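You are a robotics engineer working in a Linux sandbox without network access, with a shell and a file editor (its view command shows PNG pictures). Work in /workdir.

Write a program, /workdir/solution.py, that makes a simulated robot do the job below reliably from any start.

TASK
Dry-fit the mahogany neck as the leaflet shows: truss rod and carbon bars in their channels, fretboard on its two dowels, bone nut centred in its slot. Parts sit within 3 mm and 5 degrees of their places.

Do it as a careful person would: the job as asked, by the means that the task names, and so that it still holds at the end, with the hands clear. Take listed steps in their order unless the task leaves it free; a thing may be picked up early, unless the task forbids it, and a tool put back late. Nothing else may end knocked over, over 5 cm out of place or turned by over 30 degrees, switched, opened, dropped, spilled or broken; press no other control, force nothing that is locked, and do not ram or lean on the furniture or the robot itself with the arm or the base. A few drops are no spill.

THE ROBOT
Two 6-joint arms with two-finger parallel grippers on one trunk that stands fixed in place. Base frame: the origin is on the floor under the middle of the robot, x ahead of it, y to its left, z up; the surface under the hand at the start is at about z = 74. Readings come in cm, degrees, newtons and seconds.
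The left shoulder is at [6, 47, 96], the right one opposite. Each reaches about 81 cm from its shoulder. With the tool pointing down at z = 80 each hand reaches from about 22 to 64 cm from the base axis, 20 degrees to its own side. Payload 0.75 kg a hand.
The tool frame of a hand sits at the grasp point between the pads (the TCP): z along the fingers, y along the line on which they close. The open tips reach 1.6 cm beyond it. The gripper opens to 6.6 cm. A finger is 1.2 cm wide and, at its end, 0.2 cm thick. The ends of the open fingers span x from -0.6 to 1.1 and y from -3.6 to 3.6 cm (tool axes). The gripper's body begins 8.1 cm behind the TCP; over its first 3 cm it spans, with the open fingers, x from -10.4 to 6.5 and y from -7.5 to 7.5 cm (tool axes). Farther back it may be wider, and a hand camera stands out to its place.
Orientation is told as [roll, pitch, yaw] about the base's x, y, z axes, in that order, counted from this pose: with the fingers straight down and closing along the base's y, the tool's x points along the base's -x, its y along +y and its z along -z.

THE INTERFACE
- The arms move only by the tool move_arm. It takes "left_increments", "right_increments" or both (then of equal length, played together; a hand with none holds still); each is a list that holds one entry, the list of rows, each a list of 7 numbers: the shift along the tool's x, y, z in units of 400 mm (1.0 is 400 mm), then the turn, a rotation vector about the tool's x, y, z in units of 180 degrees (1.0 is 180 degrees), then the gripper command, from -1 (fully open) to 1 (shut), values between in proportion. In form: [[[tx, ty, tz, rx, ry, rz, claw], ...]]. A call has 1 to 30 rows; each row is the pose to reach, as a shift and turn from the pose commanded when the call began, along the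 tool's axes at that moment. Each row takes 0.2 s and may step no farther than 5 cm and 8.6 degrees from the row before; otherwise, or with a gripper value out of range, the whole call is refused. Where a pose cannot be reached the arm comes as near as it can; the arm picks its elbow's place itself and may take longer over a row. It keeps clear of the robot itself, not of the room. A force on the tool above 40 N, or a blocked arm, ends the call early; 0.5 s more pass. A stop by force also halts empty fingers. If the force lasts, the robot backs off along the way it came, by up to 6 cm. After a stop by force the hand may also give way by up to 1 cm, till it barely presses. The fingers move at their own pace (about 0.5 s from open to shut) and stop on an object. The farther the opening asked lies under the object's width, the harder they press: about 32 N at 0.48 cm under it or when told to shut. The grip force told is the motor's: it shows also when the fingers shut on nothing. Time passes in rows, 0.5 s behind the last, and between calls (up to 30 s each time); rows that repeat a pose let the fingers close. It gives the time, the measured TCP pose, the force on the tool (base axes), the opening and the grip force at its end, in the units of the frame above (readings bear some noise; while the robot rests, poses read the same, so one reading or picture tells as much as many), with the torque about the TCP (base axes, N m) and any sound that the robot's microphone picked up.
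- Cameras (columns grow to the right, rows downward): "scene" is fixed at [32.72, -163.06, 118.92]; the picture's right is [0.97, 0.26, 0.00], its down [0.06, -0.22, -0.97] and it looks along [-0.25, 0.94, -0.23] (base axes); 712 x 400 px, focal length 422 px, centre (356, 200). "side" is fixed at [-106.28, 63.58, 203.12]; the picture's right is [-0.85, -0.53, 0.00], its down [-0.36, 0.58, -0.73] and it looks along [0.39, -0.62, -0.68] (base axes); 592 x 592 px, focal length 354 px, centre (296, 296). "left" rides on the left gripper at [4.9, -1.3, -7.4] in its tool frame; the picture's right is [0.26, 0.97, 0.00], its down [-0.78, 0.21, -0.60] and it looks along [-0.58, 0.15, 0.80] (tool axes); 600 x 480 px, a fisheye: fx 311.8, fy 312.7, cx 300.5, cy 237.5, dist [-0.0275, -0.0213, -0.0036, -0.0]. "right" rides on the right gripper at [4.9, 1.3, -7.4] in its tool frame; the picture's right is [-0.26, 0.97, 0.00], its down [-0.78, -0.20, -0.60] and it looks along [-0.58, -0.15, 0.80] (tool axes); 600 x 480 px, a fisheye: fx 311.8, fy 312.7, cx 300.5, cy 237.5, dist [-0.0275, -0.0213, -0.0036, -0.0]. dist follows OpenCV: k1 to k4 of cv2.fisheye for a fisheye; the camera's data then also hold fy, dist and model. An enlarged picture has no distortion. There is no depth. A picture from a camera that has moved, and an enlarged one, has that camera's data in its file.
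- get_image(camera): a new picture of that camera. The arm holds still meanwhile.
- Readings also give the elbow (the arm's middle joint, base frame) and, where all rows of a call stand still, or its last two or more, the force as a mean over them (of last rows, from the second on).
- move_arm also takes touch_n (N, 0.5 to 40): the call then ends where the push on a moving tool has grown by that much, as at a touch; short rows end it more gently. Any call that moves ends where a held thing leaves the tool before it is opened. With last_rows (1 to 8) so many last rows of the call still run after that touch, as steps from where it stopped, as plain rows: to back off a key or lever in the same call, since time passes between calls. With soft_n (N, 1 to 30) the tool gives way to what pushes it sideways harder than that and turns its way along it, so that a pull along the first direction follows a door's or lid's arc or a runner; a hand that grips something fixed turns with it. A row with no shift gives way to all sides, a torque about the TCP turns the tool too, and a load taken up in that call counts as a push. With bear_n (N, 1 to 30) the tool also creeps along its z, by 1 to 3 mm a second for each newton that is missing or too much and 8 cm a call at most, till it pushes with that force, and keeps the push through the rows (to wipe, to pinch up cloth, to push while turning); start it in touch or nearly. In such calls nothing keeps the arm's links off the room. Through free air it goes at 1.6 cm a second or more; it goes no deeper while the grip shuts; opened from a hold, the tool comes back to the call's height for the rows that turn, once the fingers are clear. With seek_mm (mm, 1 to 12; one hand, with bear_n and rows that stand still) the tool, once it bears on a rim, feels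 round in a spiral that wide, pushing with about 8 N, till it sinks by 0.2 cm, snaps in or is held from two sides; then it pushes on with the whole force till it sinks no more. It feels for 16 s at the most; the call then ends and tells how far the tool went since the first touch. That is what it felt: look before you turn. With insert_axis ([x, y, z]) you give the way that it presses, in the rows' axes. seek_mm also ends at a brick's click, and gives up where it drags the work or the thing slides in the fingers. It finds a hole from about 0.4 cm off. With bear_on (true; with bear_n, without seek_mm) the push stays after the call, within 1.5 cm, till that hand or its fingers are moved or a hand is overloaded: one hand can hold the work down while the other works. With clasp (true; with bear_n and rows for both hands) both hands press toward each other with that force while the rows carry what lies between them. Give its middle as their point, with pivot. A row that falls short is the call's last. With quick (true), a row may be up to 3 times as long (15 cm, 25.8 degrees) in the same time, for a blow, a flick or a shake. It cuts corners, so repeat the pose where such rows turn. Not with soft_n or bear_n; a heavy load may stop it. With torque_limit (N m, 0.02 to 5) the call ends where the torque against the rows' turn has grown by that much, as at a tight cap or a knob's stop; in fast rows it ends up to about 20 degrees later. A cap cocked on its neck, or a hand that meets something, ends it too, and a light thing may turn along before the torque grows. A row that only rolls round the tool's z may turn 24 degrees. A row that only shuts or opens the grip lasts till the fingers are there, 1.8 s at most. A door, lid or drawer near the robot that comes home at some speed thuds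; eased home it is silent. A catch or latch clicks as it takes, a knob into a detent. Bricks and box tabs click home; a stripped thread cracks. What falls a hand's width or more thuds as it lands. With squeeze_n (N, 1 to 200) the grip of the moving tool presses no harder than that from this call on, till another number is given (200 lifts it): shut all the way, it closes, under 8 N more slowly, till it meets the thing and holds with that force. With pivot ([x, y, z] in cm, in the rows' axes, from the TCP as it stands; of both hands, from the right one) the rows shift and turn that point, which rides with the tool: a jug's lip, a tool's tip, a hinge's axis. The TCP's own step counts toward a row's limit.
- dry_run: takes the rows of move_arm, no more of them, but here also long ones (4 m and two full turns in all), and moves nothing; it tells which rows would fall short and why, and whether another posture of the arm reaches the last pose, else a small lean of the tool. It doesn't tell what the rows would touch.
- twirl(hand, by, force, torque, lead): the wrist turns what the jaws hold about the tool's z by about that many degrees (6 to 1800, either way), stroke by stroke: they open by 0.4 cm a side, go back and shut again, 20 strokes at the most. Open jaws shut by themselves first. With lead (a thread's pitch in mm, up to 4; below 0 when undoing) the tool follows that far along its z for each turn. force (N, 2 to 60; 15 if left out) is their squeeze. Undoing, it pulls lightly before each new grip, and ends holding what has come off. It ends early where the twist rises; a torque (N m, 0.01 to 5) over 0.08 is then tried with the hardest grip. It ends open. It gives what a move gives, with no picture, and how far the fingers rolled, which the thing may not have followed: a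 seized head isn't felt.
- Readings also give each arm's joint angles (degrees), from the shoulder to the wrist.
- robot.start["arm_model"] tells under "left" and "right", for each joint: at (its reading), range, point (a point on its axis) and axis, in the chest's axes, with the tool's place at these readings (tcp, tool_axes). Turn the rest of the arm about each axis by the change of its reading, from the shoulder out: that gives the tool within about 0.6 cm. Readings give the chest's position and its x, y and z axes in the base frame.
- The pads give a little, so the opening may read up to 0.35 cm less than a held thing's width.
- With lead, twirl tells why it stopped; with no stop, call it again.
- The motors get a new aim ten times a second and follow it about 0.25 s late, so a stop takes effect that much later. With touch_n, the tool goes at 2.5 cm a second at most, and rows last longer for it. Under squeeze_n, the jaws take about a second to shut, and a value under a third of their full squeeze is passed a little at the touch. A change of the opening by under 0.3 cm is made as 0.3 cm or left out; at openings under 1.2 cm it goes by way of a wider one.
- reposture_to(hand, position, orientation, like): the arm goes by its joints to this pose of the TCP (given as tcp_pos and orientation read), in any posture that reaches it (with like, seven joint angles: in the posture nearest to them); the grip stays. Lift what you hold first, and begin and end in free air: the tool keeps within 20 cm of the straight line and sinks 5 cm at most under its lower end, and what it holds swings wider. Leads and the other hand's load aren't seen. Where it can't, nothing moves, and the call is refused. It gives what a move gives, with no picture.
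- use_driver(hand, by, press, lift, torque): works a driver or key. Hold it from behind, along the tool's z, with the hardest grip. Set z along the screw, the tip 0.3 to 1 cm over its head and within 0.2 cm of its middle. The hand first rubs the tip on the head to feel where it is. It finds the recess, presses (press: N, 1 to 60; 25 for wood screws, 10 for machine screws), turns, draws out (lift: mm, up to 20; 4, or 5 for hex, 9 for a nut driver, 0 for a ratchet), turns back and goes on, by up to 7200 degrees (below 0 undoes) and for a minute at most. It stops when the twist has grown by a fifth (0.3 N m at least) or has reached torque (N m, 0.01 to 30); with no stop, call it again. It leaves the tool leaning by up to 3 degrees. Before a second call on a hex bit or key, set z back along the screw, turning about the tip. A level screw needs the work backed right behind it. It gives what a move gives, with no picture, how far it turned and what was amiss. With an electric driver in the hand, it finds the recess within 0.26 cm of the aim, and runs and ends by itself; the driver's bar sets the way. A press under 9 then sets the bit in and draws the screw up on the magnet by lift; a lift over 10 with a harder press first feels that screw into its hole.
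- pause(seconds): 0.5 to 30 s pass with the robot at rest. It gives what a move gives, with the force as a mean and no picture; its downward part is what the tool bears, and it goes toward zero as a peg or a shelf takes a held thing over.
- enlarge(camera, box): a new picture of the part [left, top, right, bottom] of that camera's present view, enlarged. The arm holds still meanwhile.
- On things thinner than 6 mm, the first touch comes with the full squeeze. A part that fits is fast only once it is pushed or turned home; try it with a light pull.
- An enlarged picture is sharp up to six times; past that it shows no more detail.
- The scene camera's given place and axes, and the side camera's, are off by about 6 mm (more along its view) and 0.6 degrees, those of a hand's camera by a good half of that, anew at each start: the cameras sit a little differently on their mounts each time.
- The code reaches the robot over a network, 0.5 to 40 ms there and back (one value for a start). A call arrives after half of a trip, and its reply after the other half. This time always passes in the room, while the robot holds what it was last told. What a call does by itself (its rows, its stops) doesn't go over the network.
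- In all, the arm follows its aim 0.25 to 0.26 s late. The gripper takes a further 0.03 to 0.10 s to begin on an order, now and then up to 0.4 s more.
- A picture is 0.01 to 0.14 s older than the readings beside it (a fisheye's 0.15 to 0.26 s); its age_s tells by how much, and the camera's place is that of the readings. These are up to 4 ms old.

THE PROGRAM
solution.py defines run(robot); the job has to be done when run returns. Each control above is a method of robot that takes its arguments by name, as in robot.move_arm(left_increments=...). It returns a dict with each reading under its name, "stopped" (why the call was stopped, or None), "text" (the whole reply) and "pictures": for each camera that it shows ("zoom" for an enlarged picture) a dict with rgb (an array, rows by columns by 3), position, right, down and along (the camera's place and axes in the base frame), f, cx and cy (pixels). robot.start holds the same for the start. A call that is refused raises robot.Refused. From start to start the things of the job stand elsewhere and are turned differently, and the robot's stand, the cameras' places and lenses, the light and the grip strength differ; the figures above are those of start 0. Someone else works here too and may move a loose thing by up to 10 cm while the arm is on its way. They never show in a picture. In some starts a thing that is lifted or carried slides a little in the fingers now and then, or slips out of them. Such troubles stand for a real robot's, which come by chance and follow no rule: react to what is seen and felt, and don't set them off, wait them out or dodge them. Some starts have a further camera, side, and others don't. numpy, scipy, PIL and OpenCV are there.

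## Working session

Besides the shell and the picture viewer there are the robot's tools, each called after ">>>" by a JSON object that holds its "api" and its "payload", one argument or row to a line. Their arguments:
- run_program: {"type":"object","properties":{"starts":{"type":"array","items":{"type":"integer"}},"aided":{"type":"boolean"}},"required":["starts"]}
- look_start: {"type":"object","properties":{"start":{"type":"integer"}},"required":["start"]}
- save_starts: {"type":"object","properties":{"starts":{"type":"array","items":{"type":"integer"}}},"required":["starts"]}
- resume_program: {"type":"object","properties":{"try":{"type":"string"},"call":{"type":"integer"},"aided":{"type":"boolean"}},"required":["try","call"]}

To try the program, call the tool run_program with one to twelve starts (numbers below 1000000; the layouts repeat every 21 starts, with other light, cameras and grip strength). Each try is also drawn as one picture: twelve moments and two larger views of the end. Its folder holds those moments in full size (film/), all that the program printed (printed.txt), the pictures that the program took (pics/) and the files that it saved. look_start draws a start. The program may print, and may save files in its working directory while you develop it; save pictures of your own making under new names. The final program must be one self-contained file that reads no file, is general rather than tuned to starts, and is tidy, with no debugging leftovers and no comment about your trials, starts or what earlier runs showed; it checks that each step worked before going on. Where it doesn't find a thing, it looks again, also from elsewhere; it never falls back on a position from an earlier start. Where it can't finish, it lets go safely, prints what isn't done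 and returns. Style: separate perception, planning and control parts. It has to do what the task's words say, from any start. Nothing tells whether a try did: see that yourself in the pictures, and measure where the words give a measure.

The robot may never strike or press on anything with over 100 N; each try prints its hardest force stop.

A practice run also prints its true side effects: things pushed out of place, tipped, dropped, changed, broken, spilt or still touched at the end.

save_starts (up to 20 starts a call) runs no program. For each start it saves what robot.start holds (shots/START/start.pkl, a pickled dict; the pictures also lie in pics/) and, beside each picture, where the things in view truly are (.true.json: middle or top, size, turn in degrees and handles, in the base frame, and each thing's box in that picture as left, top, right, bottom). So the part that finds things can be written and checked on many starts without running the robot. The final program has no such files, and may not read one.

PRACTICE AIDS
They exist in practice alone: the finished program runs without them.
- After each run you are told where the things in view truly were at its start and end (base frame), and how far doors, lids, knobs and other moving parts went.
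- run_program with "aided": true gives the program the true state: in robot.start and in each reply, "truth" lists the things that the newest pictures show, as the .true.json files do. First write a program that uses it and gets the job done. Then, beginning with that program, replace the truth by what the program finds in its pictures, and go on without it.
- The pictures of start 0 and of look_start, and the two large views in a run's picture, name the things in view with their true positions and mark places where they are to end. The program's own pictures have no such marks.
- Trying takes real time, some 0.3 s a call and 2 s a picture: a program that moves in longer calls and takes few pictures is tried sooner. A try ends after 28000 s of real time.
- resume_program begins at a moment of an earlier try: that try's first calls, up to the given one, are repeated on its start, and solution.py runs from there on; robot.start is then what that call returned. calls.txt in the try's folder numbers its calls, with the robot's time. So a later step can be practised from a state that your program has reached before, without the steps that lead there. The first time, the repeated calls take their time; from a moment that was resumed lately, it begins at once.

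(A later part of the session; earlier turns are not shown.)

```bash
cd /workdir; sed -n 1,290p src/80_job.py
```

```text
# ======================================================================================================
# The job: takes each part to its seat, and checks every step
# ======================================================================================================
class Fitter(Workshop):
    """Fits the parts in the leaflet's order. It keeps count of what it moves to get at them, so that nothing strays far."""
    PATIENCE = 12

    def __init__(self, robot):
        super().__init__(robot)
        self.rakes, self.shoves, self.pulled = 0, 0, 0.0

    def take(self, part, transfer):
        """Grips a part where it lies."""
        hand, kind, grasp = transfer.hand, part.kind, shifted(transfer.grasp["tool"], part.lift * Z)
        part.place, part.width, part.stubborn = transfer.start, transfer.grasp["width"], False
        up = way_out(part.place @ grasp)
        self.go(hand, shifted(part.place @ grasp, 3.5 * up))
        hand.busy = True
        hand.grip(roomy_width(part.place @ grasp, part.width, self.solids(part)))
        marks = point(grasp, TIP) + np.outer((0, 0.2, -0.2), kind.shape.axis * kind.shape.size)
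        slack = [(0.06, 0.06, 0.04), (0.1, 0.2, 0.1), (0.1, 0.2, 0.1)]
        self.measure(hand, part, marks, slack, kind.doubt, origin(part.place), to_grip=True)
        tool = part.place @ grasp
        if finger_room(tool, part.width, self.solids(part)) < -0.1:
            raise Trouble(f"there is no room to grip the {kind.name}")
        tips = np.array([(x, side * hand.opening / 2, TIP_Z) for x in TIP_X for side in (-1, 1)])
        above = 0.9 + part.width * abs(tool[2, 1])
        hand.glide(shifted(tool, above * up))
        hand.settle(tips, carry(tool, tips) + above * up, np.full(tips.shape, 0.1), up)
        hand.nudge(np.outer(np.linspace(0, -above, 5)[1:], up))
        hand.settle(tips, carry(tool, tips), np.tile((0.08, 0.08, 0.05), (4, 1)), up, first=0)
        slip = twist_between(inverse(grasp), inverse(hand.tool) @ part.place, TIP) * (1, 0, 1, 0, 1, 0)
        hand.grip(0)
        hold = twisted(inverse(grasp), slip, TIP)
        hand.held, part.hold, part.home = part, flush_hold(hold, kind.shape) if any(kind.cants) else hold, part.place
        self.note("gripped", hand, part)
        self.check_grip(hand)

    def pick(self, part, transfer):
        """Takes a part and lifts it clear."""
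        self.take(part, transfer)
        transfer.hand.rise(2.5 + part.overhang, way_out(transfer.hand.tool))
        self.check_grip(transfer.hand)

    def check_grip(self, hand):
        """Makes sure that the hand has its part. One that has twisted over between the pads is put down on the spot."""
        part = hand.held
        if not part or hand.opening < max(0.6 * part.width - 0.1, part.width - 1):
            if part and hand.opening > 0.2:
                hand.push(12, 8)
                self.release(hand)
            hand.held = None
            raise Trouble(f"the {hand.side} hand has lost its part")

    def measure_held(self, hand, marks):
        self.check_grip(hand)
        part, turned = hand.held, np.kron(np.eye(2), hand.tool[:3, :3])
        part.place = hand.tool @ part.hold
        doubt = turned @ np.diag(part.kind.looseness ** 2) @ turned.T
        self.measure(hand, part, marks, part.kind.slack, doubt, point(hand.tool, TIP))

    def release(self, hand):
        part, hand.held = hand.held, None
        part.place = hand.tool @ part.hold
        hand.grip(open_width(part.width))
        hand.rise(3.5, way_out(hand.tool))

    def marks(self, hand, kind, goal):
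        """A kind's marks; of a long one, the first is at the end that the other hand sees best."""
        marks = np.array(kind.marks, float)
        if kind.long and point(goal, marks[0])[1] * self.end_of(hand) > point(goal, marks[1])[1] * self.end_of(hand):
            marks[:2] = marks[1::-1]
        return marks

    def offsets(self, part, goal, marks):
        offsets = carry(part.place, marks) - carry(goal, marks)
        self.note("offsets", part, offsets)
        return offsets

    def hover(self, hand, place, marks, height, scale):
        """Settles the held part so far above a place."""
        part = hand.held
        hand.settle(carry(part.hold, marks), carry(place, marks) + height * Z, scale * np.array(part.kind.slack))

    def line_up(self, hand, place, marks):
        """Brings the held part close above a place, till the pictures agree that it is there."""
        part = hand.held
        height = 0.35 if part.kind.long else 0.7
        for _ in range(3):
            hand.glide(shifted(place, (height + 0.35) * Z) @ inverse(part.hold))
            self.hover(hand, place, marks, height, 3)
            expected = part.hold
            self.measure_held(hand, marks)
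            if norm(carry(part.hold, marks) - carry(expected, marks)).max() < (0.45 if part.kind.long else 0.25):
                return

    def set_down(self, hand, place):
        """Lays the held part on a free place."""
        part = hand.held
        marks = self.marks(hand, part.kind, place)
        place = canted(hand, place, point(place, marks[0]))
        self.go(hand, shifted(place, (2 + part.overhang) * Z) @ inverse(part.hold))
        with suppress(Trouble):
            self.measure_held(hand, marks)
        self.check_grip(hand)
        hand.glide(shifted(place, 0.9 * Z) @ inverse(part.hold))
        self.hover(hand, place, marks, 0.5, 3)
        hand.nudge(np.outer(np.arange(1, 8) * 0.1, -Z))
        self.release(hand)

    def room_to_sink(self, hand, goal):
        """How far the held part can go down to its goal before the fingers touch something."""
        part = hand.held
        grip = point(inverse(part.hold), TIP)
        drop = max(0, point(part.place, grip)[2] - point(goal, grip)[2])
        return drop - min(drop, release_height(shifted(hand.tool, -drop * Z), part.width, self.solids(part), drop))

    def rock_in(self, hand, goal, marks, onward):
        """Rocks a rod or bar down if it has found its groove; tells whether it will drop into place when it is let go."""
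        part, kind = hand.held, hand.held.kind
        self.measure_held(hand, marks)
        offsets = self.offsets(part, goal, marks)
        for _ in range(2 if offsets[0, 2] < kind.seat - 0.15 and abs(offsets[0] @ kind.across) < 0.25 else 0):
            slide = onward * (0.22 - offsets[0] @ onward)
            depth = self.room_to_sink(hand, goal) + 0.25
            hand.nudge(np.vstack([np.linspace(0, slide, 5)[1:], slide + wiggle(kind.across, depth)]))
            self.measure_held(hand, marks)
            offsets = self.offsets(part, goal, marks)
            if np.all(offsets[:, 2] < (0.65 * kind.seat, kind.seat + 0.75)) and abs(offsets[:, :2]).max() < 0.25:
                return True
        return False

    def push_in(self, hand, goal, marks):
        """Pushes a small part down from above its seat, and tells whether it is well in. For a dowel, that is felt."""
        part, kind = hand.held, hand.held.kind
        if kind.backoff:
            hand.slide(kind.backoff * kind.onward)
        part.place = hand.tool @ part.hold
        foot = point(part.place, (0, 0, marks[0, 2]))
        above = origin(part.place)[2] - origin(goal)[2] - kind.seat
        depth = self.room_to_sink(hand, goal)
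        if kind is NUT_KIND:
            depth = max(depth, above + 0.12) + 0.1
        inside = hand.sink(foot, depth, kind.across, 0.3, kind.firmness, above + 0.2) - above
        self.note("inside", round(inside, 2))
        if kind is DOWEL_KIND:
            return inside > 0.45
        for _ in range(3 if inside > 0.04 else 0):
            self.measure_held(hand, marks)
            offsets = self.offsets(part, goal, marks)
            height = offsets[:2, 2].mean()
            if height > kind.seat - 0.08 or abs(offsets[:2, 1]).max() > (0.15 if height > 0.17 else 0.3):
                return False
            if abs(offsets[0, 0]) < 0.12:
                return True
            hand.slide(-offsets[0, 0] * X)
        return False

    def thread_on(self, hand, goal, marks):
        """Steers the fretboard down once one of its holes is on a dowel; tells whether both have got there."""
        part, kind = hand.held, hand.held.kind
        for last in (False, False, False, True):
            self.measure_held(hand, marks)
            offsets = self.offsets(part, goal, marks)[:2]
            threaded = (offsets[:, 2] < kind.seat - 0.15) & (norm(offsets[:, :2]) < 0.25)
            if threaded.all() and offsets[:, 2].max() < kind.seat / 2:
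                return True
            if last or not threaded.any():
                return False
            slide = -X * offsets[~threaded, 0].sum() / 2
            depth = self.room_to_sink(hand, goal) + 0.1
            hand.nudge(np.vstack([np.linspace(0, slide, 3)[1:], slide + wiggle(kind.across, depth)]))

    def seat(self, hand, goal):
        """Offers the held part to its seat, one end first if it is long, till it is so far in that it can be let go."""
        part = hand.held
        kind, marks = part.kind, self.marks(hand, part.kind, goal)
        onward = unit(point(goal, marks[0]) - point(goal, marks[1])) if kind.onward is None else kind.onward
        self.go(hand, shifted(entry_pose(hand, goal, marks, onward), 1.5 * Z) @ inverse(part.hold))
        self.measure_held(hand, marks)
        entry = entry_pose(hand, goal, marks, onward)
        if not kind.long:
            lowest = shifted(entry, kind.backoff * onward - kind.seat * Z) @ inverse(part.hold)
            room = kind.seat - release_height(lowest, part.width, self.solids(part), 1)
            self.note("room", round(room, 2))
            if room < 0.02:
                part.lift = min(0.2, part.lift + 0.1)
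                raise Trouble(f"the {kind.name} is gripped too low")
        drift = np.zeros(3)
        for attempt in range(7):
            self.line_up(hand, entry, marks)
            if kind.long:
                aside, shifts = feeling(kind.across, attempt)
                self.hover(hand, shifted(entry, aside - drift), marks, 0.15, 1)
                self.offsets(Part(kind, hand.tool @ part.hold), entry, marks)
                hand.nudge(shifts)
                done = self.thread_on(hand, goal, marks) if kind is BOARD_KIND else self.rock_in(hand, goal, marks, onward)
            else:
                self.hover(hand, shifted(entry, scatter(kind.across, attempt)), marks, 0.2, 1)
                self.offsets(Part(kind, hand.tool @ part.hold), entry, marks)
                done = self.push_in(hand, goal, marks)
            if done:
                return self.release(hand)
            if kind is BOARD_KIND:
                drift = np.clip(drift + 0.5 * self.offsets(part, goal, marks)[0] * (1, 1, 0), -0.25, 0.25)
            hand.nudge(wiggle(kind.across, -1.0, 0.15)[1::2])
            hand.rise(kind.seat)
        for dowel in (other for other in self.parts if kind is BOARD_KIND and other.kind is DOWEL_KIND):
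            dowel.goal = None
        raise Trouble(f"the {kind.name} does not go in")

    def poise(self, hand, tool, opening):
        """Brings a hand's fingertips exactly to a tool pose."""
        self.go(hand, shifted(tool, 3.2 * Z))
        hand.grip(opening)
        self.look(hand)
        tips = np.array([(x, 0, TIP_Z) for x in TIP_X])
        hand.glide(shifted(tool, 0.8 * Z))
        hand.settle(tips, carry(tool, tips), np.tile((0.06, 0.06, 0.12), (2, 1)))

    def stroke(self, hand, tool, way, distance, solids):
        """Sets shut fingertips down at a tool pose, and draws them up to the solids and on by a distance; returns the hand."""
        self.poise(hand, tool, 0)
        hand.glide(shifted(tool, (free_travel(tool, 0, way, solids) + distance) * way), 0.4, free=False)
        hand.glide(shifted(hand.tool, 0.4 * (Z - way)), free=False)
        hand.rise(3.5)
        hand.grip(FULL_OPENING)
        return hand

    def rake(self, edge, way, distance):
        """Draws a thing along from behind a point of its upper edge; returns the hand."""
        tools = fingertip_poses([edge - gap * way - 0.45 * Z for gap in (0.7, 1.0, 1.3)], range(0, 360, 15))
        small = [solid.grown(0.2) for part in self.parts if not part.kind.long and part.place is not None
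                 for solid in part.shape.solids_at(part.place)]
        hand, tool = plan_touch(self.hands, tools, 0, self.solids() + small, 0.12, (distance + 0.5) * way)
        return self.stroke(hand, tool, way, distance, self.solids())

    def rake_board(self, board, swing, distance):
        """Swings the fretboard on its rest by its far edge; returns the hand, or None if none can reach."""
        for y in np.sign(board[:3, 1] @ swing.along) * np.array([10, 16, 22]):
            edge = point(board, (-board_half_width(y) * np.sign(board[:3, 0] @ swing.way), y, 0.3))
            with suppress(OutOfReach):
                return self.rake(edge, swing.way, distance * (BOARD_SPAN + abs(y)) / (2 * BOARD_SPAN))
        return None

    def pull(self, swing, distance):
        """Takes the fretboard's rest by the end of a cross bar, and swings it; returns the hand."""
        hand, tool = swing.plan_pull(self.hands, self.solids(), distance)
        self.poise(hand, tool, swing.OPENING)
        inward = min(1.0, free_travel(tool, swing.OPENING, -swing.way, self.solids()))
        hand.glide(shifted(tool, -inward * swing.way), 0.3, free=False)
        hand.grip(0)
        hand.glide(swing(hand.tool, distance), 0.4, free=False)
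        hand.grip(swing.OPENING)
        hand.rise(4, -hand.tool[:3, 2])
        return hand

    def draw_nearer(self, part):
        """Swings one end of the fretboard toward the robot, on its rest or with it, if that helps; tells whether it does."""
        rest, hand, start = self.stands.get(BOARD_REST), self.nearer_hand(origin(part.place)), part.place
        if rest is None or not lies_on_rest(start) or abs(point(inverse(rest), origin(start))[0]) > 4.5:
            return False
        swing, distance, pulled = plan_swing(self.hands, hand, rest, start, self.solids(part, BOARD_REST), self.rakes, self.pulled)
        if distance < 0.5:
            return False
        hand = self.pull(swing, distance) if pulled else self.rake_board(start, swing, distance)
        if not hand:
            return False
        self.rakes, self.pulled = self.rakes + (not pulled), self.pulled + pulled
        self.stands[BOARD_REST] = swing(rest, pulled)
        part.place, *others = (swing(start, share * distance) for share in (1, 0.8, 0.6, 0.4, 0.2, 0))
        self.measure(hand, part, np.array(part.kind.marks), part.kind.slack, spread(0.5, (0.15, 0.15, 1.5)), origin(part.place), others)
        if pulled:
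            rest = part.place @ inverse(start) @ rest
            self.stands[BOARD_REST] = pose(origin(rest) * (1, 1, 0), levelled(rest))
        return True

    def heave(self, part):
        """Lifts the fretboard by its heel and swings it about its other end onto the neck; tells whether it can."""
        if part.place[1, 1] < 0.8 or not 9.5 < abs(point(part.place, Y * BOARD_LENGTH / 2)[0]) < 19:
            return False
        solids = [solid.grown(0.2) for solid in self.solids(part)]
        transfer = plan_transfer(self.hands, BOARD_BY_ITS_HEEL, part.place, heaving_poses(part.place)[-1], solids, 0)
        self.note("plan", part, transfer)
        hand = transfer.hand
        if not hand:
            return False
        self.take(part, transfer)
        for place in heaving_poses(part.place):
            hand.glide(place @ inverse(part.hold), 0.8, point(hand.tool @ part.hold, Y * BOARD_LENGTH / 2), free=False)
```

```bash
cd /workdir; sed -n 291,560p src/80_job.py
```

```text
            self.check_grip(hand)
        self.release(hand)
        hand.busy = False
        self.take_stock()
        return True

    def rake_free(self, part):
        """Draws the fretboard toward the robot from a place where it cannot be gripped; tells whether it can."""
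        side = np.sign(part.place[0, 0])
        way = -side * part.place[:3, 0]
        distance = raking_room(part.place, np.maximum(way, (-1, -1, 0)), self.solids(part))
        for y in signed(-5, -10, -15) if distance > 1 and self.rakes < 8 else ():
            with suppress(OutOfReach):
                self.rake(point(part.place, (side * board_half_width(y), y, 0.3)), unit(way * (1, 1, 0)), distance)
                self.rakes += 1
                self.take_stock()
                return True
        return False

    def plan_righting(self, lying, hand):
        """How the truss rod is best rolled upright on its rest: from a flat stretch of that or else from a notch."""
        solids = self.solids()
        for aside in (2.75, 4.2) if ROD_REST in self.stands else ():
            transfers = (plan_transfer(self.hands, ROD_BY_ITS_CORNERS, start, goal, solids, 0)
                         for start, goal in righting_moves(self.stands[ROD_REST], aside)
                         if is_free(LYING_ROD, start, solids, 0) and is_free(LYING_ROD, goal, solids, 0)
                         and (easiest_pose(hand, start, solids) is not None if hand else self.plan(lying, lying.place, start, 0).hand))
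            transfer = min(transfers, key=lambda transfer: transfer.cost, default=Transfer())
            if transfer.hand:
                return transfer
        raise OutOfReach("the truss rod cannot be turned upright")

    def stand_up(self, rod, hand=None):
        """Turns the truss rod, which lies on its side and may be in a hand already, upright.

        It is laid on its rest, taken anew with the hand leaning one way, and put down with the hand leaning the other way.
        """
        lying = replace(rod, kind=ROD_ON_ITS_SIDE, width=LYING_ROD.size[0])
        rod.earlier, rod.place, rod.on_its_side = rod.place, None, False
        if hand:
            hand.held = lying
        righting = self.plan_righting(lying, hand)
        self.note("plan", lying, righting)
        if not hand:
            fetching = self.plan(lying, lying.place, righting.start, seat=0)
            hand = fetching.hand
            self.pick(lying, fetching)
        self.set_down(hand, righting.start)
        hand.busy = False
        self.pick(lying, righting)
        self.set_down(righting.hand, righting.goal)
        rod.place, righting.hand.busy = pose(origin(righting.goal) - 0.2 * Z, levelled(righting.goal)), False

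    def shove_block(self, part):
        """Shoves the dowel block away from a small part that is close beside it; tells whether it does."""
        block, body = self.stands.get(BLOCK), part.shape.solids_at(part.place)
        if block is None or self.shoves > 1 or clearance(carry(block, BLOCK.wires), body) > 1.3:
            return False
        sides = np.vstack([block[:3, :2].T, -block[:3, :2].T])
        way = sides[(sides @ (origin(block) - origin(part.place))).argmax()]
        middle = origin(block) - way * BLOCK.size[0] / 2 + Z * BLOCK.size[2] / 2
        edges = [middle + offset * np.cross(Z, way) for offset in signed(1, 2, 3)]
        edge = min(edges, key=lambda edge: norm(edge - middle) + 9 * (clearance(edge - 0.6 * way, body) < 0.7))
        if clearance(carry(shifted(block, 2.2 * way), BLOCK.wires), self.solids(BLOCK, part)) < 0.2:
            return False
        self.shoves += 1
        self.rake(edge + 0.12 * Z, way, 2.0)
        self.take_stock()
        return True

    def press(self, part, mark, depth, slide):
        """Presses a part down above one of its marks by some depth, and slides it."""
        spot = point(part.place, (*(0.9 * mark[:2]), 0)) + Z * part.shape.size[2] / 2
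        tools = fingertip_poses([spot + 0.25 * Z], range(0, 360, 15))
        if part.kind.long and slide.any():
            tools = tools[(abs(tools[:, 2, 0]) > 0.3) | (abs(tools[:, 1, 0]) > 0.9)]
        hand, tool = plan_touch(self.hands, tools, 0, self.solids(part))
        self.poise(hand, tool, 0)
        touch = point(hand.tool @ inverse(tool), spot + 0.25 * Z)
        hand.sink(touch, touch[2] - spot[2] + depth + 0.05, part.kind.across, 0.08, part.kind.firmness)
        if slide.any():
            hand.nudge(np.outer(np.arange(1, 8 if part.kind.long else 3) * 0.15, -Z))
            hand.slide(slide)
        hand.rise(3.5)
        hand.grip(2)
        return hand

    def straighten(self, nut):
        """Pushes a nut that leans, or stands beside its slot, back against the fretboard's end; returns the hand."""
        face = carry(nut.place, nut.shape.corners)[:, 1].max()
        return self.rake(np.array([origin(nut.place)[0], face, NECK_TOP + 0.85]), -Y, face - NUT_SLOT[1] + 0.2)

    def push_home(self, rod, distance):
        """Pushes the truss rod along its channel by its heel end, with the fingertips edgewise if they can; returns the hand."""
        spots = point(rod.place, -Y * ROD.size[1] / 2) - np.outer((0.7, 1.0, 1.3), Y)
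        try:
            hand, tool = plan_touch(self.hands, fingertip_poses(spots, (0, 180)), 0, self.solids(), 0.12)
        except OutOfReach:
            hand, tool = plan_touch(self.hands, fingertip_poses(spots, range(0, 360, 15)), 0, self.solids(), 0.12)
        return self.stroke(hand, tool, Y, distance + 0.3, ROD.solids_at(rod.place))

    def confirm(self, hand, part, goal):
        """Looks whether a part that was let go sits at its goal; presses it home if it stands proud or has slid."""
        kind, along = part.kind, goal[:3, 1] * (part.kind is not DOWEL_KIND)
        others = toppled(goal) if kind is DOWEL_KIND else shifted(goal, -np.outer(np.arange(0.7, kind.play, 0.7), along))
        for extra in (0, 0.1, 0.2, 0.3, None):
            if kind is BAR_KIND and lies_flush(self.side_views(part, goal), goal, 0.2):
                part.place = part.goal = goal
                return
            marks, last, part.place = self.marks(hand, kind, goal), part.place, goal
            hand.busy = True
            self.measure(hand, part, marks, kind.slack, kind.doubt, origin(goal), [last, *others])
            hand.busy = False
            offsets = self.offsets(part, goal, marks)
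            heights, slid = offsets[:, 2], offsets.mean(axis=0) @ along
            astray = abs(offsets - slid * along)[:, :2].max()
            if heights.min() < -0.3 or astray > (0.9 if kind is NUT_KIND else 0.45) or abs(slid) > 1.5 + kind.play:
                break
            askew, short = kind is NUT_KIND and nut_is_askew(offsets), kind.play > 0 and slid < -0.15
            if heights.max() < 0.18 and np.all(abs(offsets[:, :2]) < kind.tolerance) and not (askew or short and extra == 0):
                part.goal = goal
                return
            if extra is None:
                break
            if askew:
                hand = self.straighten(part)
            elif short and slid < -0.4 and heights.max() < 0.3:
                hand = self.push_home(part, -slid)
            else:
                slide = (0.3 * short - slid) * along * (abs(slid) > 0.15)
                hand = self.press(part, marks[heights[:2].argmax()], max(0, heights[:2].max()) + extra, slide)
        raise Trouble(f"the {kind.name} is not seated")

    def stand_by(self, part):
        """Brings the hand that is nearer to a part to where it sees it."""
        hand = self.nearer_hand(origin(part.place))
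        self.view_from(hand, origin(part.place), np.array([-10, 0, 20]))
        return hand

    def free_goals(self, kind):
        taken = [origin(part.goal) for part in self.parts if part.kind is kind and part.goal is not None]
        return [goal for goal in kind.goals if all(norm(origin(goal) - spot) > 0.5 for spot in taken)]

    def plan(self, part, start, goal, seat=None, limit=25.0):
        seat = part.kind.seat if seat is None else seat
        return plan_transfer(self.hands, part.kind, start, goal, self.solids(part), seat, limit)

    def can_take_out(self, part, goal):
        """A dowel is never taken out of its seat again: when it sticks, the neck comes up with it."""
        return part.kind is not DOWEL_KIND and self.plan(part, part.place, goal).hand is not None

    def places_for(self, part, attitude=UPRIGHT):
        """Free places for a part. On the rod's rest it keeps away from small parts that stand higher than that."""
        small = [solid for other in self.parts if not other.kind.long and other.place is not None
                 for solid in other.shape.solids_at(other.place) if solid.corners[:, 2].max() > ROD_REST.size[2] - 0.1]
        solids = self.solids(part) + [solid.grown(0.8) for solid in small if part.kind.long]
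        return resting_places(part, self.stands.get(ROD_REST), solids, attitude)

    def relay(self, part, goals, limit=25.0, attitude=UPRIGHT):
        """Moves a part to a place from which a goal costs less than the limit; tells whether there was one."""
        for place in self.places_for(part, attitude):
            if any(self.plan(part, place, goal, limit=limit).hand for goal in goals):
                transfer = self.plan(part, part.place, place, seat=0)
                if transfer.hand:
                    self.note("plan", part, transfer)
                    self.pick(part, transfer)
                    self.set_down(transfer.hand, transfer.goal)
                    part.place, transfer.hand.busy = place, False
                    return True
        return False

    def make_easier(self, part, goals, cost):
        """Does something that makes it easier to fetch a part; tells whether there was anything."""
        if part.kind is BOARD_KIND and self.draw_nearer(part):
            return True
        if self.relay(part, goals, min(25, cost - 1.5)):
            return True
        if part.fallen and np.isinf(cost) and self.relay(part, self.places_for(part)[:8], attitude=part.shape.stances[1][0]):
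            return True
        if part.kind is BOARD_KIND and np.isinf(cost):
            return self.heave(part) or self.rake_free(part)
        return not part.kind.long and self.shove_block(part)

    def advance(self, kind):
        """Seats one part of a kind, or makes that easier: by clearing it of small parts, or by moving it."""
        self.note("state")
        loose = [part for part in self.parts if part.goal is None and part.place is not None]
        goals = self.free_goals(kind)
        for part, goal in itertools.product((part for part in loose if part.kind is kind), goals):
            goal = part.nearest(goal)
            if part.on_its_side:
                return self.stand_up(part)
            if part.engages(goal) and not (part.stubborn and self.can_take_out(part, goal)):
                part.stubborn = True
                return self.confirm(self.stand_by(part), part, goal)
        options = [(self.plan(part, part.place, goal), part) for part in loose if part.kind is kind for goal in goals]
        if not options:
            raise Trouble(f"the {kind.name} was not found")
        transfer, part = min(options, key=lambda option: option[0].cost)
        for small in (small for small in loose if kind.long and not small.kind.long):
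            if clearance(carry(small.place, small.shape.wires), part.shape.solids_at(part.place)) < 0.3:
                if self.relay(small, small.kind.goals):
                    return
        if transfer.cost > kind.ease and self.make_easier(part, goals, transfer.cost):
            return
        self.note("plan", part, transfer)
        if not transfer.hand:
            raise Trouble(f"the {kind.name} is out of reach")
        self.pick(part, transfer)
        if kind is ROD_KIND and transfer.hand.opening > 0.72:
            return self.stand_up(part, transfer.hand)
        self.seat(transfer.hand, transfer.goal)
        self.confirm(transfer.hand, part, transfer.goal)

    def fit_all(self, kind):
        for _ in range(10):
            if not self.free_goals(kind):
                return
            self.advance(kind)
        raise Trouble(f"the {kind.name} does not get nearer to its seat")

    def put_back(self, hand):
        """Frees a hand: its part goes back to where it was, or to a free place."""
        part = hand.held
        solids = self.solids(part)
        free = self.places_for(part)
        places = (easiest_pose(hand, place, solids) for place in ((part.home, *free) if part.kind in (ROD_KIND, BAR_KIND) else (*free, part.home)))
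        with suppress(Trouble):
            hand.rest()
            self.check_grip(hand)
            for place in itertools.islice((place for place in places if place is not None), 5):
                with suppress(Trouble):
                    hand.rise(1.5)
                    return self.set_down(hand, place)
                self.check_grip(hand)
            hand.push(12, 8)
            self.release(hand)

    def let_go(self):
        """Puts down what the hands hold, and takes them away."""
        for hand in self.hands:
            if hand.held:
                self.put_back(hand)
            hand.held, hand.busy = None, False
        for hand in self.hands:
            with suppress(Trouble):
                self.park(hand)

    def work(self):
        """Does the job, and takes stock anew after each setback; returns the kinds that are left undone."""
        for _ in range(self.PATIENCE):
            try:
                self.take_stock()
                for kind in KINDS:
                    self.fit_all(kind)
                break
            except Trouble as trouble:
                print(f"Setback: {trouble}.")
            finally:
                self.let_go()
        return [kind for kind in KINDS if self.free_goals(kind)]


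def run(robot):
    undone = Fitter(robot).work()
    print("Not fitted: " + ", ".join(kind.name for kind in undone) + "." if undone else "All parts are seated.")
```

```bash
cd /workdir; cat src/50_planning.py
```

```text
# ======================================================================================================
# Planning: postures, clearances, routes, viewpoints and grasps
# ======================================================================================================
FINGER_POINTS = np.vstack([FINGER[0].wires(0.3), FINGER[1].wires(1.2)])
PALM_POINTS = np.vstack([solid.wires(2.0) for solid in (*PALM, LENS_HOUSING)])


def strain(q):
    """How awkward postures are: about 0 if easy, infinite if out of range or near a singularity."""
    q = q / DEG
    margins = np.stack([100 - abs(q[..., 0]), 68.2 - q[..., 1], q[..., 1] + 40, q[..., 2] - 24, 155 - q[..., 2],
                        120 - abs(q[..., 3]), q[..., 4] - 16, 118 - q[..., 4], 165 - abs(q[..., 5])], axis=-1)
    return np.where(margins.min(axis=-1) > 0, np.exp(-np.maximum(margins, 0) / 6).sum(axis=-1), np.inf)


def bent(q, least):
    """Postures with the elbow drawn in, where it is straighter than the least angle."""
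    return q + np.maximum(0, least - q[..., 2:3]) * (0, -0.5, 1, 0, -0.5, 0)


def gripper_solids(tool, opening):
    return [solid.at(tool) for solid in (*finger_solids(opening), *PALM, LENS_HOUSING)]


def finger_points(opening):
    return np.vstack([carry(place, FINGER_POINTS) for place in finger_places(opening)])


def arm_balls(linkage, q):
    """Balls that enclose an arm: centres in the base frame, and radii."""
    tool, joints, _ = linkage.chain(q)
    links = [joints[..., a, :] * (1 - t) + joints[..., a + 1, :] * t for a in (1, 2) for t in (0.25, 0.5, 0.75, 1)]
    hand = carry(tool, [(0, 0, -15), (0, 4.5, -9.5), (0, -4.5, -9.5), (-7.5, 0, -12), (4, 0, -9), (0, 0, -3)])
    return np.concatenate([np.stack(links, axis=-2), hand], axis=-2), np.r_[[4.5] * 8, 5, 4.5, 4.5, 4, 3.5, 5.5]


def arm_gap(hand, q, other, other_q):
    (mine, radii), (theirs, _) = arm_balls(hand.linkage, q), arm_balls(other.linkage, other_q)
    return (norm(mine[..., None, :] - theirs) - radii[:, None] - radii).min(axis=(-1, -2))


def home_posture(hand):
    return hand.linkage.inverse(pose((26, 0.85 * hand.linkage.shoulder[1], 100), turn(np.pi, Y)))


def joint_steps(start, end):
    count = int(np.ceil(np.max(abs(end - start) / (np.array([3, 3, 4, 6, 6, 7]) * DEG)))) + 1
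    return np.linspace(start, end, count + 1)[1:]


def plan_route(hand, goal, solids, other):
    """Joint readings that lead up, across and down to a tool pose, as low as is safe; None if there are none."""
    start, joints = hand.tool, hand.calibration.joints
    body = np.vstack([finger_points(hand.opening)[::3], PALM_POINTS])
    if hand.held:
        wires = carry(hand.held.hold, hand.held.shape.wires[::3])
        body = np.vstack([body, wires, wires - hand.held.overhang * start[2, :3]])
    slight = norm(twist_between(start, goal, origin(start))[3:]) < 50 * DEG
    for height in (0, 5.5, 7, 9, 12, 16):
        top, over = (shifted(end, Z * max(0, height - carry(end, body)[:, 2].min())) for end in (start, goal))
        if slight:
            across = joints(between(top, over, 3, 6 * DEG))
        else:
            across = joint_steps(joints(top), joints(over))
        if not np.isfinite(strain(across)).all():
            across = joint_steps(joints(top), joints(over))
        if clearance(carry(hand.calibration.tool(across), body), [BENCH, *solids]) < 1.8:
            continue
        path = np.vstack([joints(between(start, top, 1.2, DEG)), across, joints(between(over, goal, 1.2, DEG))])
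        gaps = arm_gap(hand, path, other, other.q)
        if np.isfinite(strain(path[len(path) // 2:])).all() and gaps.min() > min(3.0, gaps[0] - 0.5):
            return path
    return None


def sight_information(camera, shape, place, screens):
    """What a sharp picture of this camera would tell about a shape's pose, leaving aside its apparent size."""
    eye, edges = origin(camera), placed(shape.edges[shape.edges["spacing"] > 0.03 * min(shape.size.max(), 20)], place)
    facing = dot(edges["faces"], (edges["point"] - eye)[:, None]) < 0
    edges = edges[(facing[:, 0] != facing[:, 1]) & (unit(edges["point"] - eye) @ camera[:3, 2] > 0.75)]
    for solid in screens:
        edges = edges[~solid.hides(eye, edges["point"], -0.05)]
    sight = edges["point"] - eye
    across = np.cross(unit(sight), edges["tangent"])
    slopes = np.column_stack([across, np.cross(edges["point"] - origin(place), across), np.sign(dot(across, edges["inward"]))])
    slopes /= np.hypot(0.08, 0.004 * norm(sight))[:, None]
    full = slopes.T @ slopes
    return full[:6, :6] - np.outer(full[6, :6], full[6, :6]) / (full[6, 6] + shape.fuzz ** -2)


def viewpoints(hand, spot, solids, other, other_postures):
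    """Safe tool poses that show a spot clear of the fingers: (eye, tool pose, effort) for each eye."""
    sights = np.array([turn(around * DEG, Z) @ turn(-up * DEG, Y) @ X
                       for up in (28, 40, 54, 70, 84) for around in range(0, 360, 24 if up < 60 else 60)])
    eyes = np.vstack([spot + distance * sights for distance in (20, 27, 36, 47)])
    ahead = unit(spot - eyes)
    level = unit(np.cross(ahead, Z))
    upright = np.stack([np.cross(level, ahead), level, ahead], axis=-1)
    rotations = upright[:, None] @ turn(np.arange(8) * np.pi / 4, Z) @ turn(14 * DEG, Y)
    tools = pose(eyes[:, None] - rotations @ origin(hand.mount), rotations)
    q = hand.calibration.joints(tools, rounds=0)
    effort = 2 * strain(q) + 0.15 * norm(q - hand.q) + 0.3 * abs(q[..., 3])
    landmarks = carry(inverse(tools), [(0, y, NECK_TOP) for y in (-31, -26, -18, -8, 2, 10, 15, 22, 29)])
    shown = unit(landmarks - origin(hand.mount)) @ hand.mount[:3, 2] > 0.72
    for finger in finger_solids(FULL_OPENING):
        shown &= ~finger.hides(origin(hand.mount), landmarks, 0.2)
    effort += 0.25 * (~shown).sum(axis=-1)
    for other_q in other_postures:
        effort[arm_gap(hand, q, other, other_q) < 6] = np.inf
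    body, found = np.vstack([finger_points(FULL_OPENING)[::12], PALM_POINTS[::3]]), []
    for eye, choices, efforts in zip(eyes, tools, effort):
        tool = choices[efforts.argmin()]
        points = carry(tool, body)
        if efforts.min() < 5 and points[:, 2].min() > 9 and clearance(points, solids) > 2.9:
            found.append((eye, tool, efforts.min()))
    return found


def best_viewpoints(observer, worker, shape, place, marks, slack, solids):
    """Two rankings of tool poses, whose best together best make up for what the worker's camera cannot tell.

    The observer turns to the first of the marks, and all of them are to be found within their slack.
    """
    marks = carry(place, marks)
    screens = [solid for solid in solids if solid.distance(marks).min() < 10] + gripper_solids(worker.tool, worker.opening)
    known = 0.5 * sight_information(worker.tool @ worker.mount, shape, place, screens) + np.diag(spread(0.3, 4) ** -2)
    options = viewpoints(observer, marks[0], solids, worker, [worker.q])
    if not options:
        return []
    eyes, tools, efforts = map(np.array, zip(*options))
    gains = np.array([sight_information(tool @ observer.mount, shape, place, screens) for tool in tools])
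    slopes = point_slopes(marks - origin(place)) / np.ravel(slack)[:, None]
    errors = np.einsum("ij,abji->ab", slopes.T @ slopes, np.linalg.inv(known + gains + gains[:, None]))
    efforts += norm(eyes - marks[0]) / 15
    costs = 4 * np.log(errors) + efforts + efforts[:, None] + 1.5 * dot(*np.broadcast_arrays(
        unit(eyes - marks[0]), unit(eyes - marks[0])[:, None])) ** 2
    pair = sorted(np.unravel_index(costs.argmin(), costs.shape), key=lambda i: -norm(origin(tools[i] - observer.tool)))
    return [tools[np.argsort(costs[partner])[:5]] for partner in pair]


def open_width(width):
    return min(FULL_OPENING, width + 1.0)


def roomy_width(tool, width, solids):
    """An opening that keeps the fingers as far from a part as from what is around it."""
    for opening in (min(FULL_OPENING, width + 2 * gap) for gap in (1.4, 1.1, 0.8)):
        fingers = carry(tool, finger_points(opening))
        if clearance(fingers, solids) > (opening - width) / 3 and clearance(fingers, [BENCH]) > 0:
            return opening
    return open_width(width)


def way_out(tool):
    """The steepest way up along which the pads keep their distance from what lies between them."""
    return unit(Z - tool[2, 1] * tool[:3, 1])


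def finger_room(tool, width, solids):
    """The fingers' least distance from the solids between gripping and letting go. Open ones may brush the bench."""
    shut, opened = (carry(tool, finger_points(opening)) for opening in (width, open_width(width)))
    return min(clearance(shut, [BENCH, *solids]), clearance(opened, solids), clearance(opened, [BENCH]) + 0.2)


def crowding(tool, width, solids, least):
    """A cost for gripping or letting go at a pose; infinite if the hand has no room there."""
    room, above = finger_room(tool, width, solids), shifted(tool, 2.4 * way_out(tool))
    if room < least or finger_room(above, width, solids) < 0.7 or clearance(carry(tool, PALM_POINTS), [BENCH, *solids]) < 1:
        return np.inf
    return 0.1 / (max(room, 0) + 0.1)


@dataclass
class Transfer:
    """A way to bring a part elsewhere: the hand, the grasp, and the part's equivalent poses that go with it."""
    cost: float = np.inf
    hand: object = None
    grasp: np.ndarray = None
    start: np.ndarray = None
    goal: np.ndarray = None


def plan_transfer(hands, kind, start, goal, solids, seat, limit=25.0):
    """The cheapest grasp that both takes a part from its start and sinks it far enough into its goal."""
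    best, raised = Transfer(limit), max(seat - (0.1 if kind.long else 0.18), 0.05) * Z
    grasps = kind.grasps if seat else np.concatenate([kind.grasps, *kind.rough_grasps])
    for hand in hands:
        ends = []
        for place, lift in ((start, 0 * Z), (goal, raised)):
            places = place @ kind.symmetries
            tools = shifted(places @ grasps["tool"][:, None], lift)
            costs = np.full(tools.shape[:2], np.inf)
            steep = tools[..., 2, 2] < -0.52
            costs[steep] = strain(hand.calibration.joints(tools[steep], rounds=1)) + (1 + tools[steep][:, 2, 2])
            ends.append((places, tools, costs))
        bounds = grasps["cost"] + ends[0][2].min(axis=1) + ends[1][2].min(axis=1)
        for index in np.argsort(bounds)[:250]:
            if bounds[index] >= best.cost:
                break
            grasp, chosen = grasps[index], []
            total = grasp["cost"]
            for (places, tools, costs), least in zip(ends, (0.06, 0.02)):
                cheapest = np.inf, None
                for variant in np.argsort(costs[index]):
                    if total + costs[index, variant] < best.cost and costs[index, variant] < cheapest[0]:
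                        cost = costs[index, variant] + crowding(tools[index, variant], grasp["width"], solids, least)
                        cheapest = min(cheapest, (cost, places[variant]), key=lambda entry: entry[0])
                total += cheapest[0]
                chosen.append(cheapest[1])
            if total < best.cost:
                best = Transfer(total, hand, grasp, *chosen)
    return best if best.hand else Transfer()


def release_height(tool, width, solids, most):
    """How far above its pose at the goal the tool has to stop, so that the fingers touch nothing."""
    heights = np.arange(0, most + 0.3, 0.03)
    return next((height for height in heights if finger_room(shifted(tool, height * Z), width, solids) > 0.03), np.inf)


def fingertip_poses(spots, headings):
    """Tool poses with the tips' lower corner at one of the spots, and the pads closing along x turned by a heading."""
    leans = np.array([turn(heading * DEG, Z) @ POINTING_DOWN @ turn(pitch * DEG, Y)
                      for heading in headings for pitch in signed(15, 22, 30, 40, 48, 54)])
    corners = TIP - np.outer(np.sign(np.round(leans[:, 2, 0], 3)), X) * np.ptp(TIP_X) / 2
    return np.concatenate([pose(spot - dot(leans, corners[:, None]), leans) for spot in spots])


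def plan_touch(hands, tools, opening, solids, room=-1.0, onward=0 * Z):
    """The hand and the one of the tool poses that suit each other best, with room to go onward by a shift."""
    costs = np.array([strain(hand.calibration.joints(tools, rounds=1)) for hand in hands]) + 8 * (1 + tools[:, 2, 2])
    for hand, index in zip(*np.unravel_index(np.argsort(costs, axis=None)[:np.isfinite(costs).sum()], costs.shape)):
        ends = shifted(tools[index], np.outer((0, 1), onward))
        fingers, palms = carry(ends, finger_points(opening)), carry(ends, PALM_POINTS).reshape(-1, 3)
        if min(clearance(fingers[0], solids), clearance(fingers[1], NECK.solids)) > room:
            if clearance(palms, [BENCH, *solids]) > 1:
                return hands[hand], tools[index]
    raise OutOfReach("no hand can reach there")


def free_travel(tool, opening, way, solids):
    """How far the fingers can go along a way before they meet one of the solids."""
    fingers = carry(tool, finger_points(opening))
    return next((step for step in np.arange(0, 2, 0.05) if clearance(fingers + step * way, solids) < 0), 0.0)


class Swing:
    """Turns about the far cross bar of the fretboard's rest, which take the near one toward a shoulder.

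    With a drift, the whole also goes lengthwise toward that shoulder, by that share of the distance.
    """
    OPENING = 3.0

    def __init__(self, rest, shoulder, drift=0.0):
        self.drift = drift
        self.way, self.along = (axis * np.sign(axis @ (shoulder - origin(rest))) for axis in rest[:3, :2].T)
        self.pivot, self.end = (origin(rest) + side * BOARD_SPAN * self.along for side in (-1, 1))

    def __call__(self, place, distance):
        twist = np.r_[self.drift * self.along, np.cross(self.along, self.way) / (2 * BOARD_SPAN)]
        return twisted(place, distance * twist, self.pivot)

    def room(self, points, most, solids):
        """How far the near cross bar can go before one of the points comes close to a solid."""
        clear = (clearance(carry(self(pose(), distance), points), solids) > 0.2 for distance in np.arange(0.1, most, 0.1))
        return 0.1 * len(list(itertools.takewhile(bool, clear)))

    def plan_pull(self, hands, solids, distance):
        """The hand, and its pose before the end of the near cross bar, for a pull by a distance."""
        heading = np.arctan2(self.along[1], self.along[0]) / DEG
        tools = fingertip_poses([self.end + (BOARD_REST.size[0] / 2 + 0.8) * self.way + 0.45 * Z], (heading, heading + 180))
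        return plan_touch(hands, tools, self.OPENING, solids, 0.15, (distance - 0.6) * self.way + distance * self.drift * self.along)

    def longest_pull(self, hands, solids, most):
        """How far a hand has room to pull."""
        for distance in np.arange(most, 0.5, -0.3):
            with suppress(OutOfReach):
                self.plan_pull(hands, solids, distance)
                return distance
        return 0.0


def heaving_poses(place):
    """Poses that take the fretboard's heel up and round its other end till its middle is over the neck, then down on that."""
    x, y, z = point(place, (0, BOARD_LENGTH / 2, -0.3))
    start, end = np.arctan2(-place[0, 1], place[1, 1]), -np.arcsin(2 * x / BOARD_LENGTH)
    stages = (0, 3, max(0, z - 0.5)), (0.15, 8.5, 0), (1, 17, 0), (1, 0, NECK_TOP + 0.1)
    return [pose((x, y, height), turn(start + share * (end - start), Z) @ turn(-pitch * DEG, X)) @ pose((0, -BOARD_LENGTH / 2, 0.3))
            for share, pitch, height in stages]


def raking_room(place, way, solids):
    """How far the fretboard can slide along a way, up to 3 cm, without running into a solid."""
    wires, steps = carry(place, BOARD.wires), np.arange(0, 3.1, 0.25)
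    least = min(0, clearance(wires, solids)) - 0.1
    return max(itertools.takewhile(lambda step: clearance(wires + step * way, solids) > least, steps))


def righting_moves(rod_rest, aside):
    """Pairs of poses for the truss rod on its rest: on its side, so far from the middle, and rolled nearly upright."""
    def place(x, height):
        return rod_rest @ pose((x, 0, ROD_REST.size[2] + height), UPRIGHT if rod_rest[1, 1] > 0 else HALF_TURN)

    return [(place(start, 0.17), place(x, 0.45) @ pose(rotation=turn(roll * DEG, Y)))
            for start in (-aside, aside) for x in (-2.3, 2.3) for roll in (-72, 72)]


def fetching_cost(hands, kind, start, solids):
    """How hard it is to bring a part to its goal, at once or by way of a relay."""
    goal = kind.goals[0]
    direct = plan_transfer(hands, kind, start, goal, solids, kind.seat, kind.ease).cost
    return min(direct, plan_transfer(hands, kind, start, shifted(goal, 6 * Z), solids, 0).cost + 1)


def plan_swing(hands, hand, rest, board, solids, rakes, pulled):
    """The swing toward a hand that makes the fretboard easiest to fetch, how far it goes, and how far the rest goes along.

    If none is enough, the fretboard's heel is brought as near as can be, and out beyond the end of the jig.
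    """
    shoulder = point(hand.calibration.mounting(), hand.linkage.shoulder)
    swing, wires = Swing(rest, shoulder), carry(board, BOARD.wires)
    offsets = (carry(board, np.outer((-BOARD_SPAN, BOARD_SPAN), Y)) - origin(rest)) @ swing.way
    both = np.vstack([wires, carry(shifted(rest, 0.7 * swing.way), BOARD_REST.wires)])
    raking = swing.room(wires, 3.8 - offsets.clip(0).sum(), solids)
    pulling = swing.room(both, (7.5 - pulled) * (offsets[0] < 0.4), solids)
    pulling = swing.longest_pull(hands, solids + BOARD_REST.solids_at(rest) + BOARD.solids_at(board), pulling)
    options = [(0.0, 0.0, 0.0), *((0.3 + 0.3 * rakes, share * raking, 0.0) for share in (1, 0.7)),
               *((0.8, share * pulling, share * pulling) for share in (1, 0.8))]
    costs = [effort + fetching_cost(hands, BOARD_KIND, swing(board, distance), solids + BOARD_REST.solids_at(swing(rest, along)))
             for effort, distance, along in options]
    if np.isfinite(min(costs)):
        return swing, *options[np.argmin(costs)][1:]
    if pulling < 1.5:
        return swing, raking, 0.0
    drifting = (Swing(rest, shoulder, drift / pulling) for drift in (1.8, 1.5, 1.2, 0.9, 0.6))
    roomy = (other for other in drifting if clearance(carry(other(board, pulling), BOARD.wires), solids) > 0.55)
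    return next(roomy, swing), pulling, pulling


def is_free(shape, place, solids, room):
    points = np.vstack([shape.wires * (share, 1, 1) for share in (0.2, 0.6, 1)])
    return clearance(carry(shifted(place, 0.15 * Z), points), solids) > room


def resting_places(part, rod_rest, solids, attitude=UPRIGHT):
    """Free places near the robot where a part can be put down, the likeliest first."""
    shape, places = part.shape, []
    height = -(shape.corners @ attitude[2]).min()
    if not part.kind.long:
        spots = sorted(itertools.product(range(-20, -7, 3), range(-28, 29, 4)), key=lambda spot: abs(spot[1] - 12))
        places = [pose((*spot, height), turn(yaw * DEG, Z) @ attitude) for spot in spots for yaw in (90, 45, 135, 0)]
    elif rod_rest is not None:
        rotation = UPRIGHT if rod_rest[1, 1] > 0 else HALF_TURN
        places = [rod_rest @ pose((x, y, ROD_REST.size[2] + height), rotation) for y in signed(4) for x in signed(2.5, 1.3)]
    free = (place for place in places if is_free(shape, place, solids, 0.1 if part.kind.long else 2.5))
    return list(itertools.islice(free, 40))


def flush_hold(hold, shape):
    """A part's pose in the tool frame once the pads have tipped it flush with them."""
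    normal, foot = hold[:3, abs(hold[1, :3]).argmax()], point(hold, -Z * shape.size[2] / 2)
    return twisted(hold, np.r_[0 * Z, np.cross(normal, Y) * np.sign(normal[1])], foot)


def canted(hand, place, foot):
    """A pose for the held part, rolled about its foot no more than the arm needs."""
    part = hand.held
    cants = np.array(part.kind.cants) * DEG
    places = twisted(place, np.outer(cants, np.r_[0 * Z, place[:3, 1]]), foot)
    return places[(strain(hand.calibration.joints(places @ inverse(part.hold))) + (cants / 0.14) ** 2).argmin()]


def entry_pose(hand, goal, marks, onward):
    """Where the held part is offered to its goal."""
    kind, lead = hand.held.kind, point(goal, marks[0])
    shift, lean = kind.seat * Z - kind.backoff * onward, np.cross(Z, unit(lead - point(goal, marks[1]))) * kind.lean * DEG
    return canted(hand, twisted(goal, np.r_[shift, lean], lead), lead + shift)


def easiest_pose(hand, place, solids):
    """Of the held part's equivalent poses at a place, the one that suits the hand best; None if none does."""
    part = hand.held
    places = place @ part.kind.symmetries
    tools = places @ inverse(part.hold)
    costs = strain(hand.calibration.joints(tools)) + [crowding(tool, part.width, solids, -0.3) for tool in tools]
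    return places[costs.argmin()] if np.isfinite(costs.min()) else None


def wiggle(across, depth, radius=0.3):
    """Shifts that rock a part down in a way that dies out: to and fro across a groove, or else in circles."""
    shares = np.arange(1, 25) / 24
    sway = (turn(6 * np.pi * shares, Z) @ X) * (across if any(across) else 1)
    return radius * sway * np.minimum(1, np.minimum(6 * shares, 3 * (1 - shares)))[:, None] - np.outer(shares, depth * Z)


def feeling(across, attempt):
    """Where to offer a long part beside its seat, and the shifts that then take it in: down, with a wiggle or with a rub."""
    down = np.outer(np.arange(1, 5) * 0.1, -Z)
    if not any(across):
        return 0 * Z, np.vstack([down[:3], down[2] + wiggle(across, 0.35, 0.3 + 0.06 * (attempt % 3))])
    if attempt % 3 == 0:
        return 0 * Z, np.outer(np.arange(1, 8) * 0.1, -Z)
    across, shares = np.array(across, float), np.arange(1, 13) / 12
    over = down[-1] + np.outer(shares, 0.8 * across - 0.3 * Z)
    return -0.15 * across, np.vstack([down, over, over[-1] - np.outer(shares[2::3], 0.55 * across + 0.1 * Z)])


def scatter(across, attempt):
    """Where to offer a small part beside its seat: at first right on it, then a little off in ever new directions."""
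    return 0.07 * min(1, attempt / 2) * (turn(2.4 * attempt, Z) @ Y) * (across if any(across) else 1)
```

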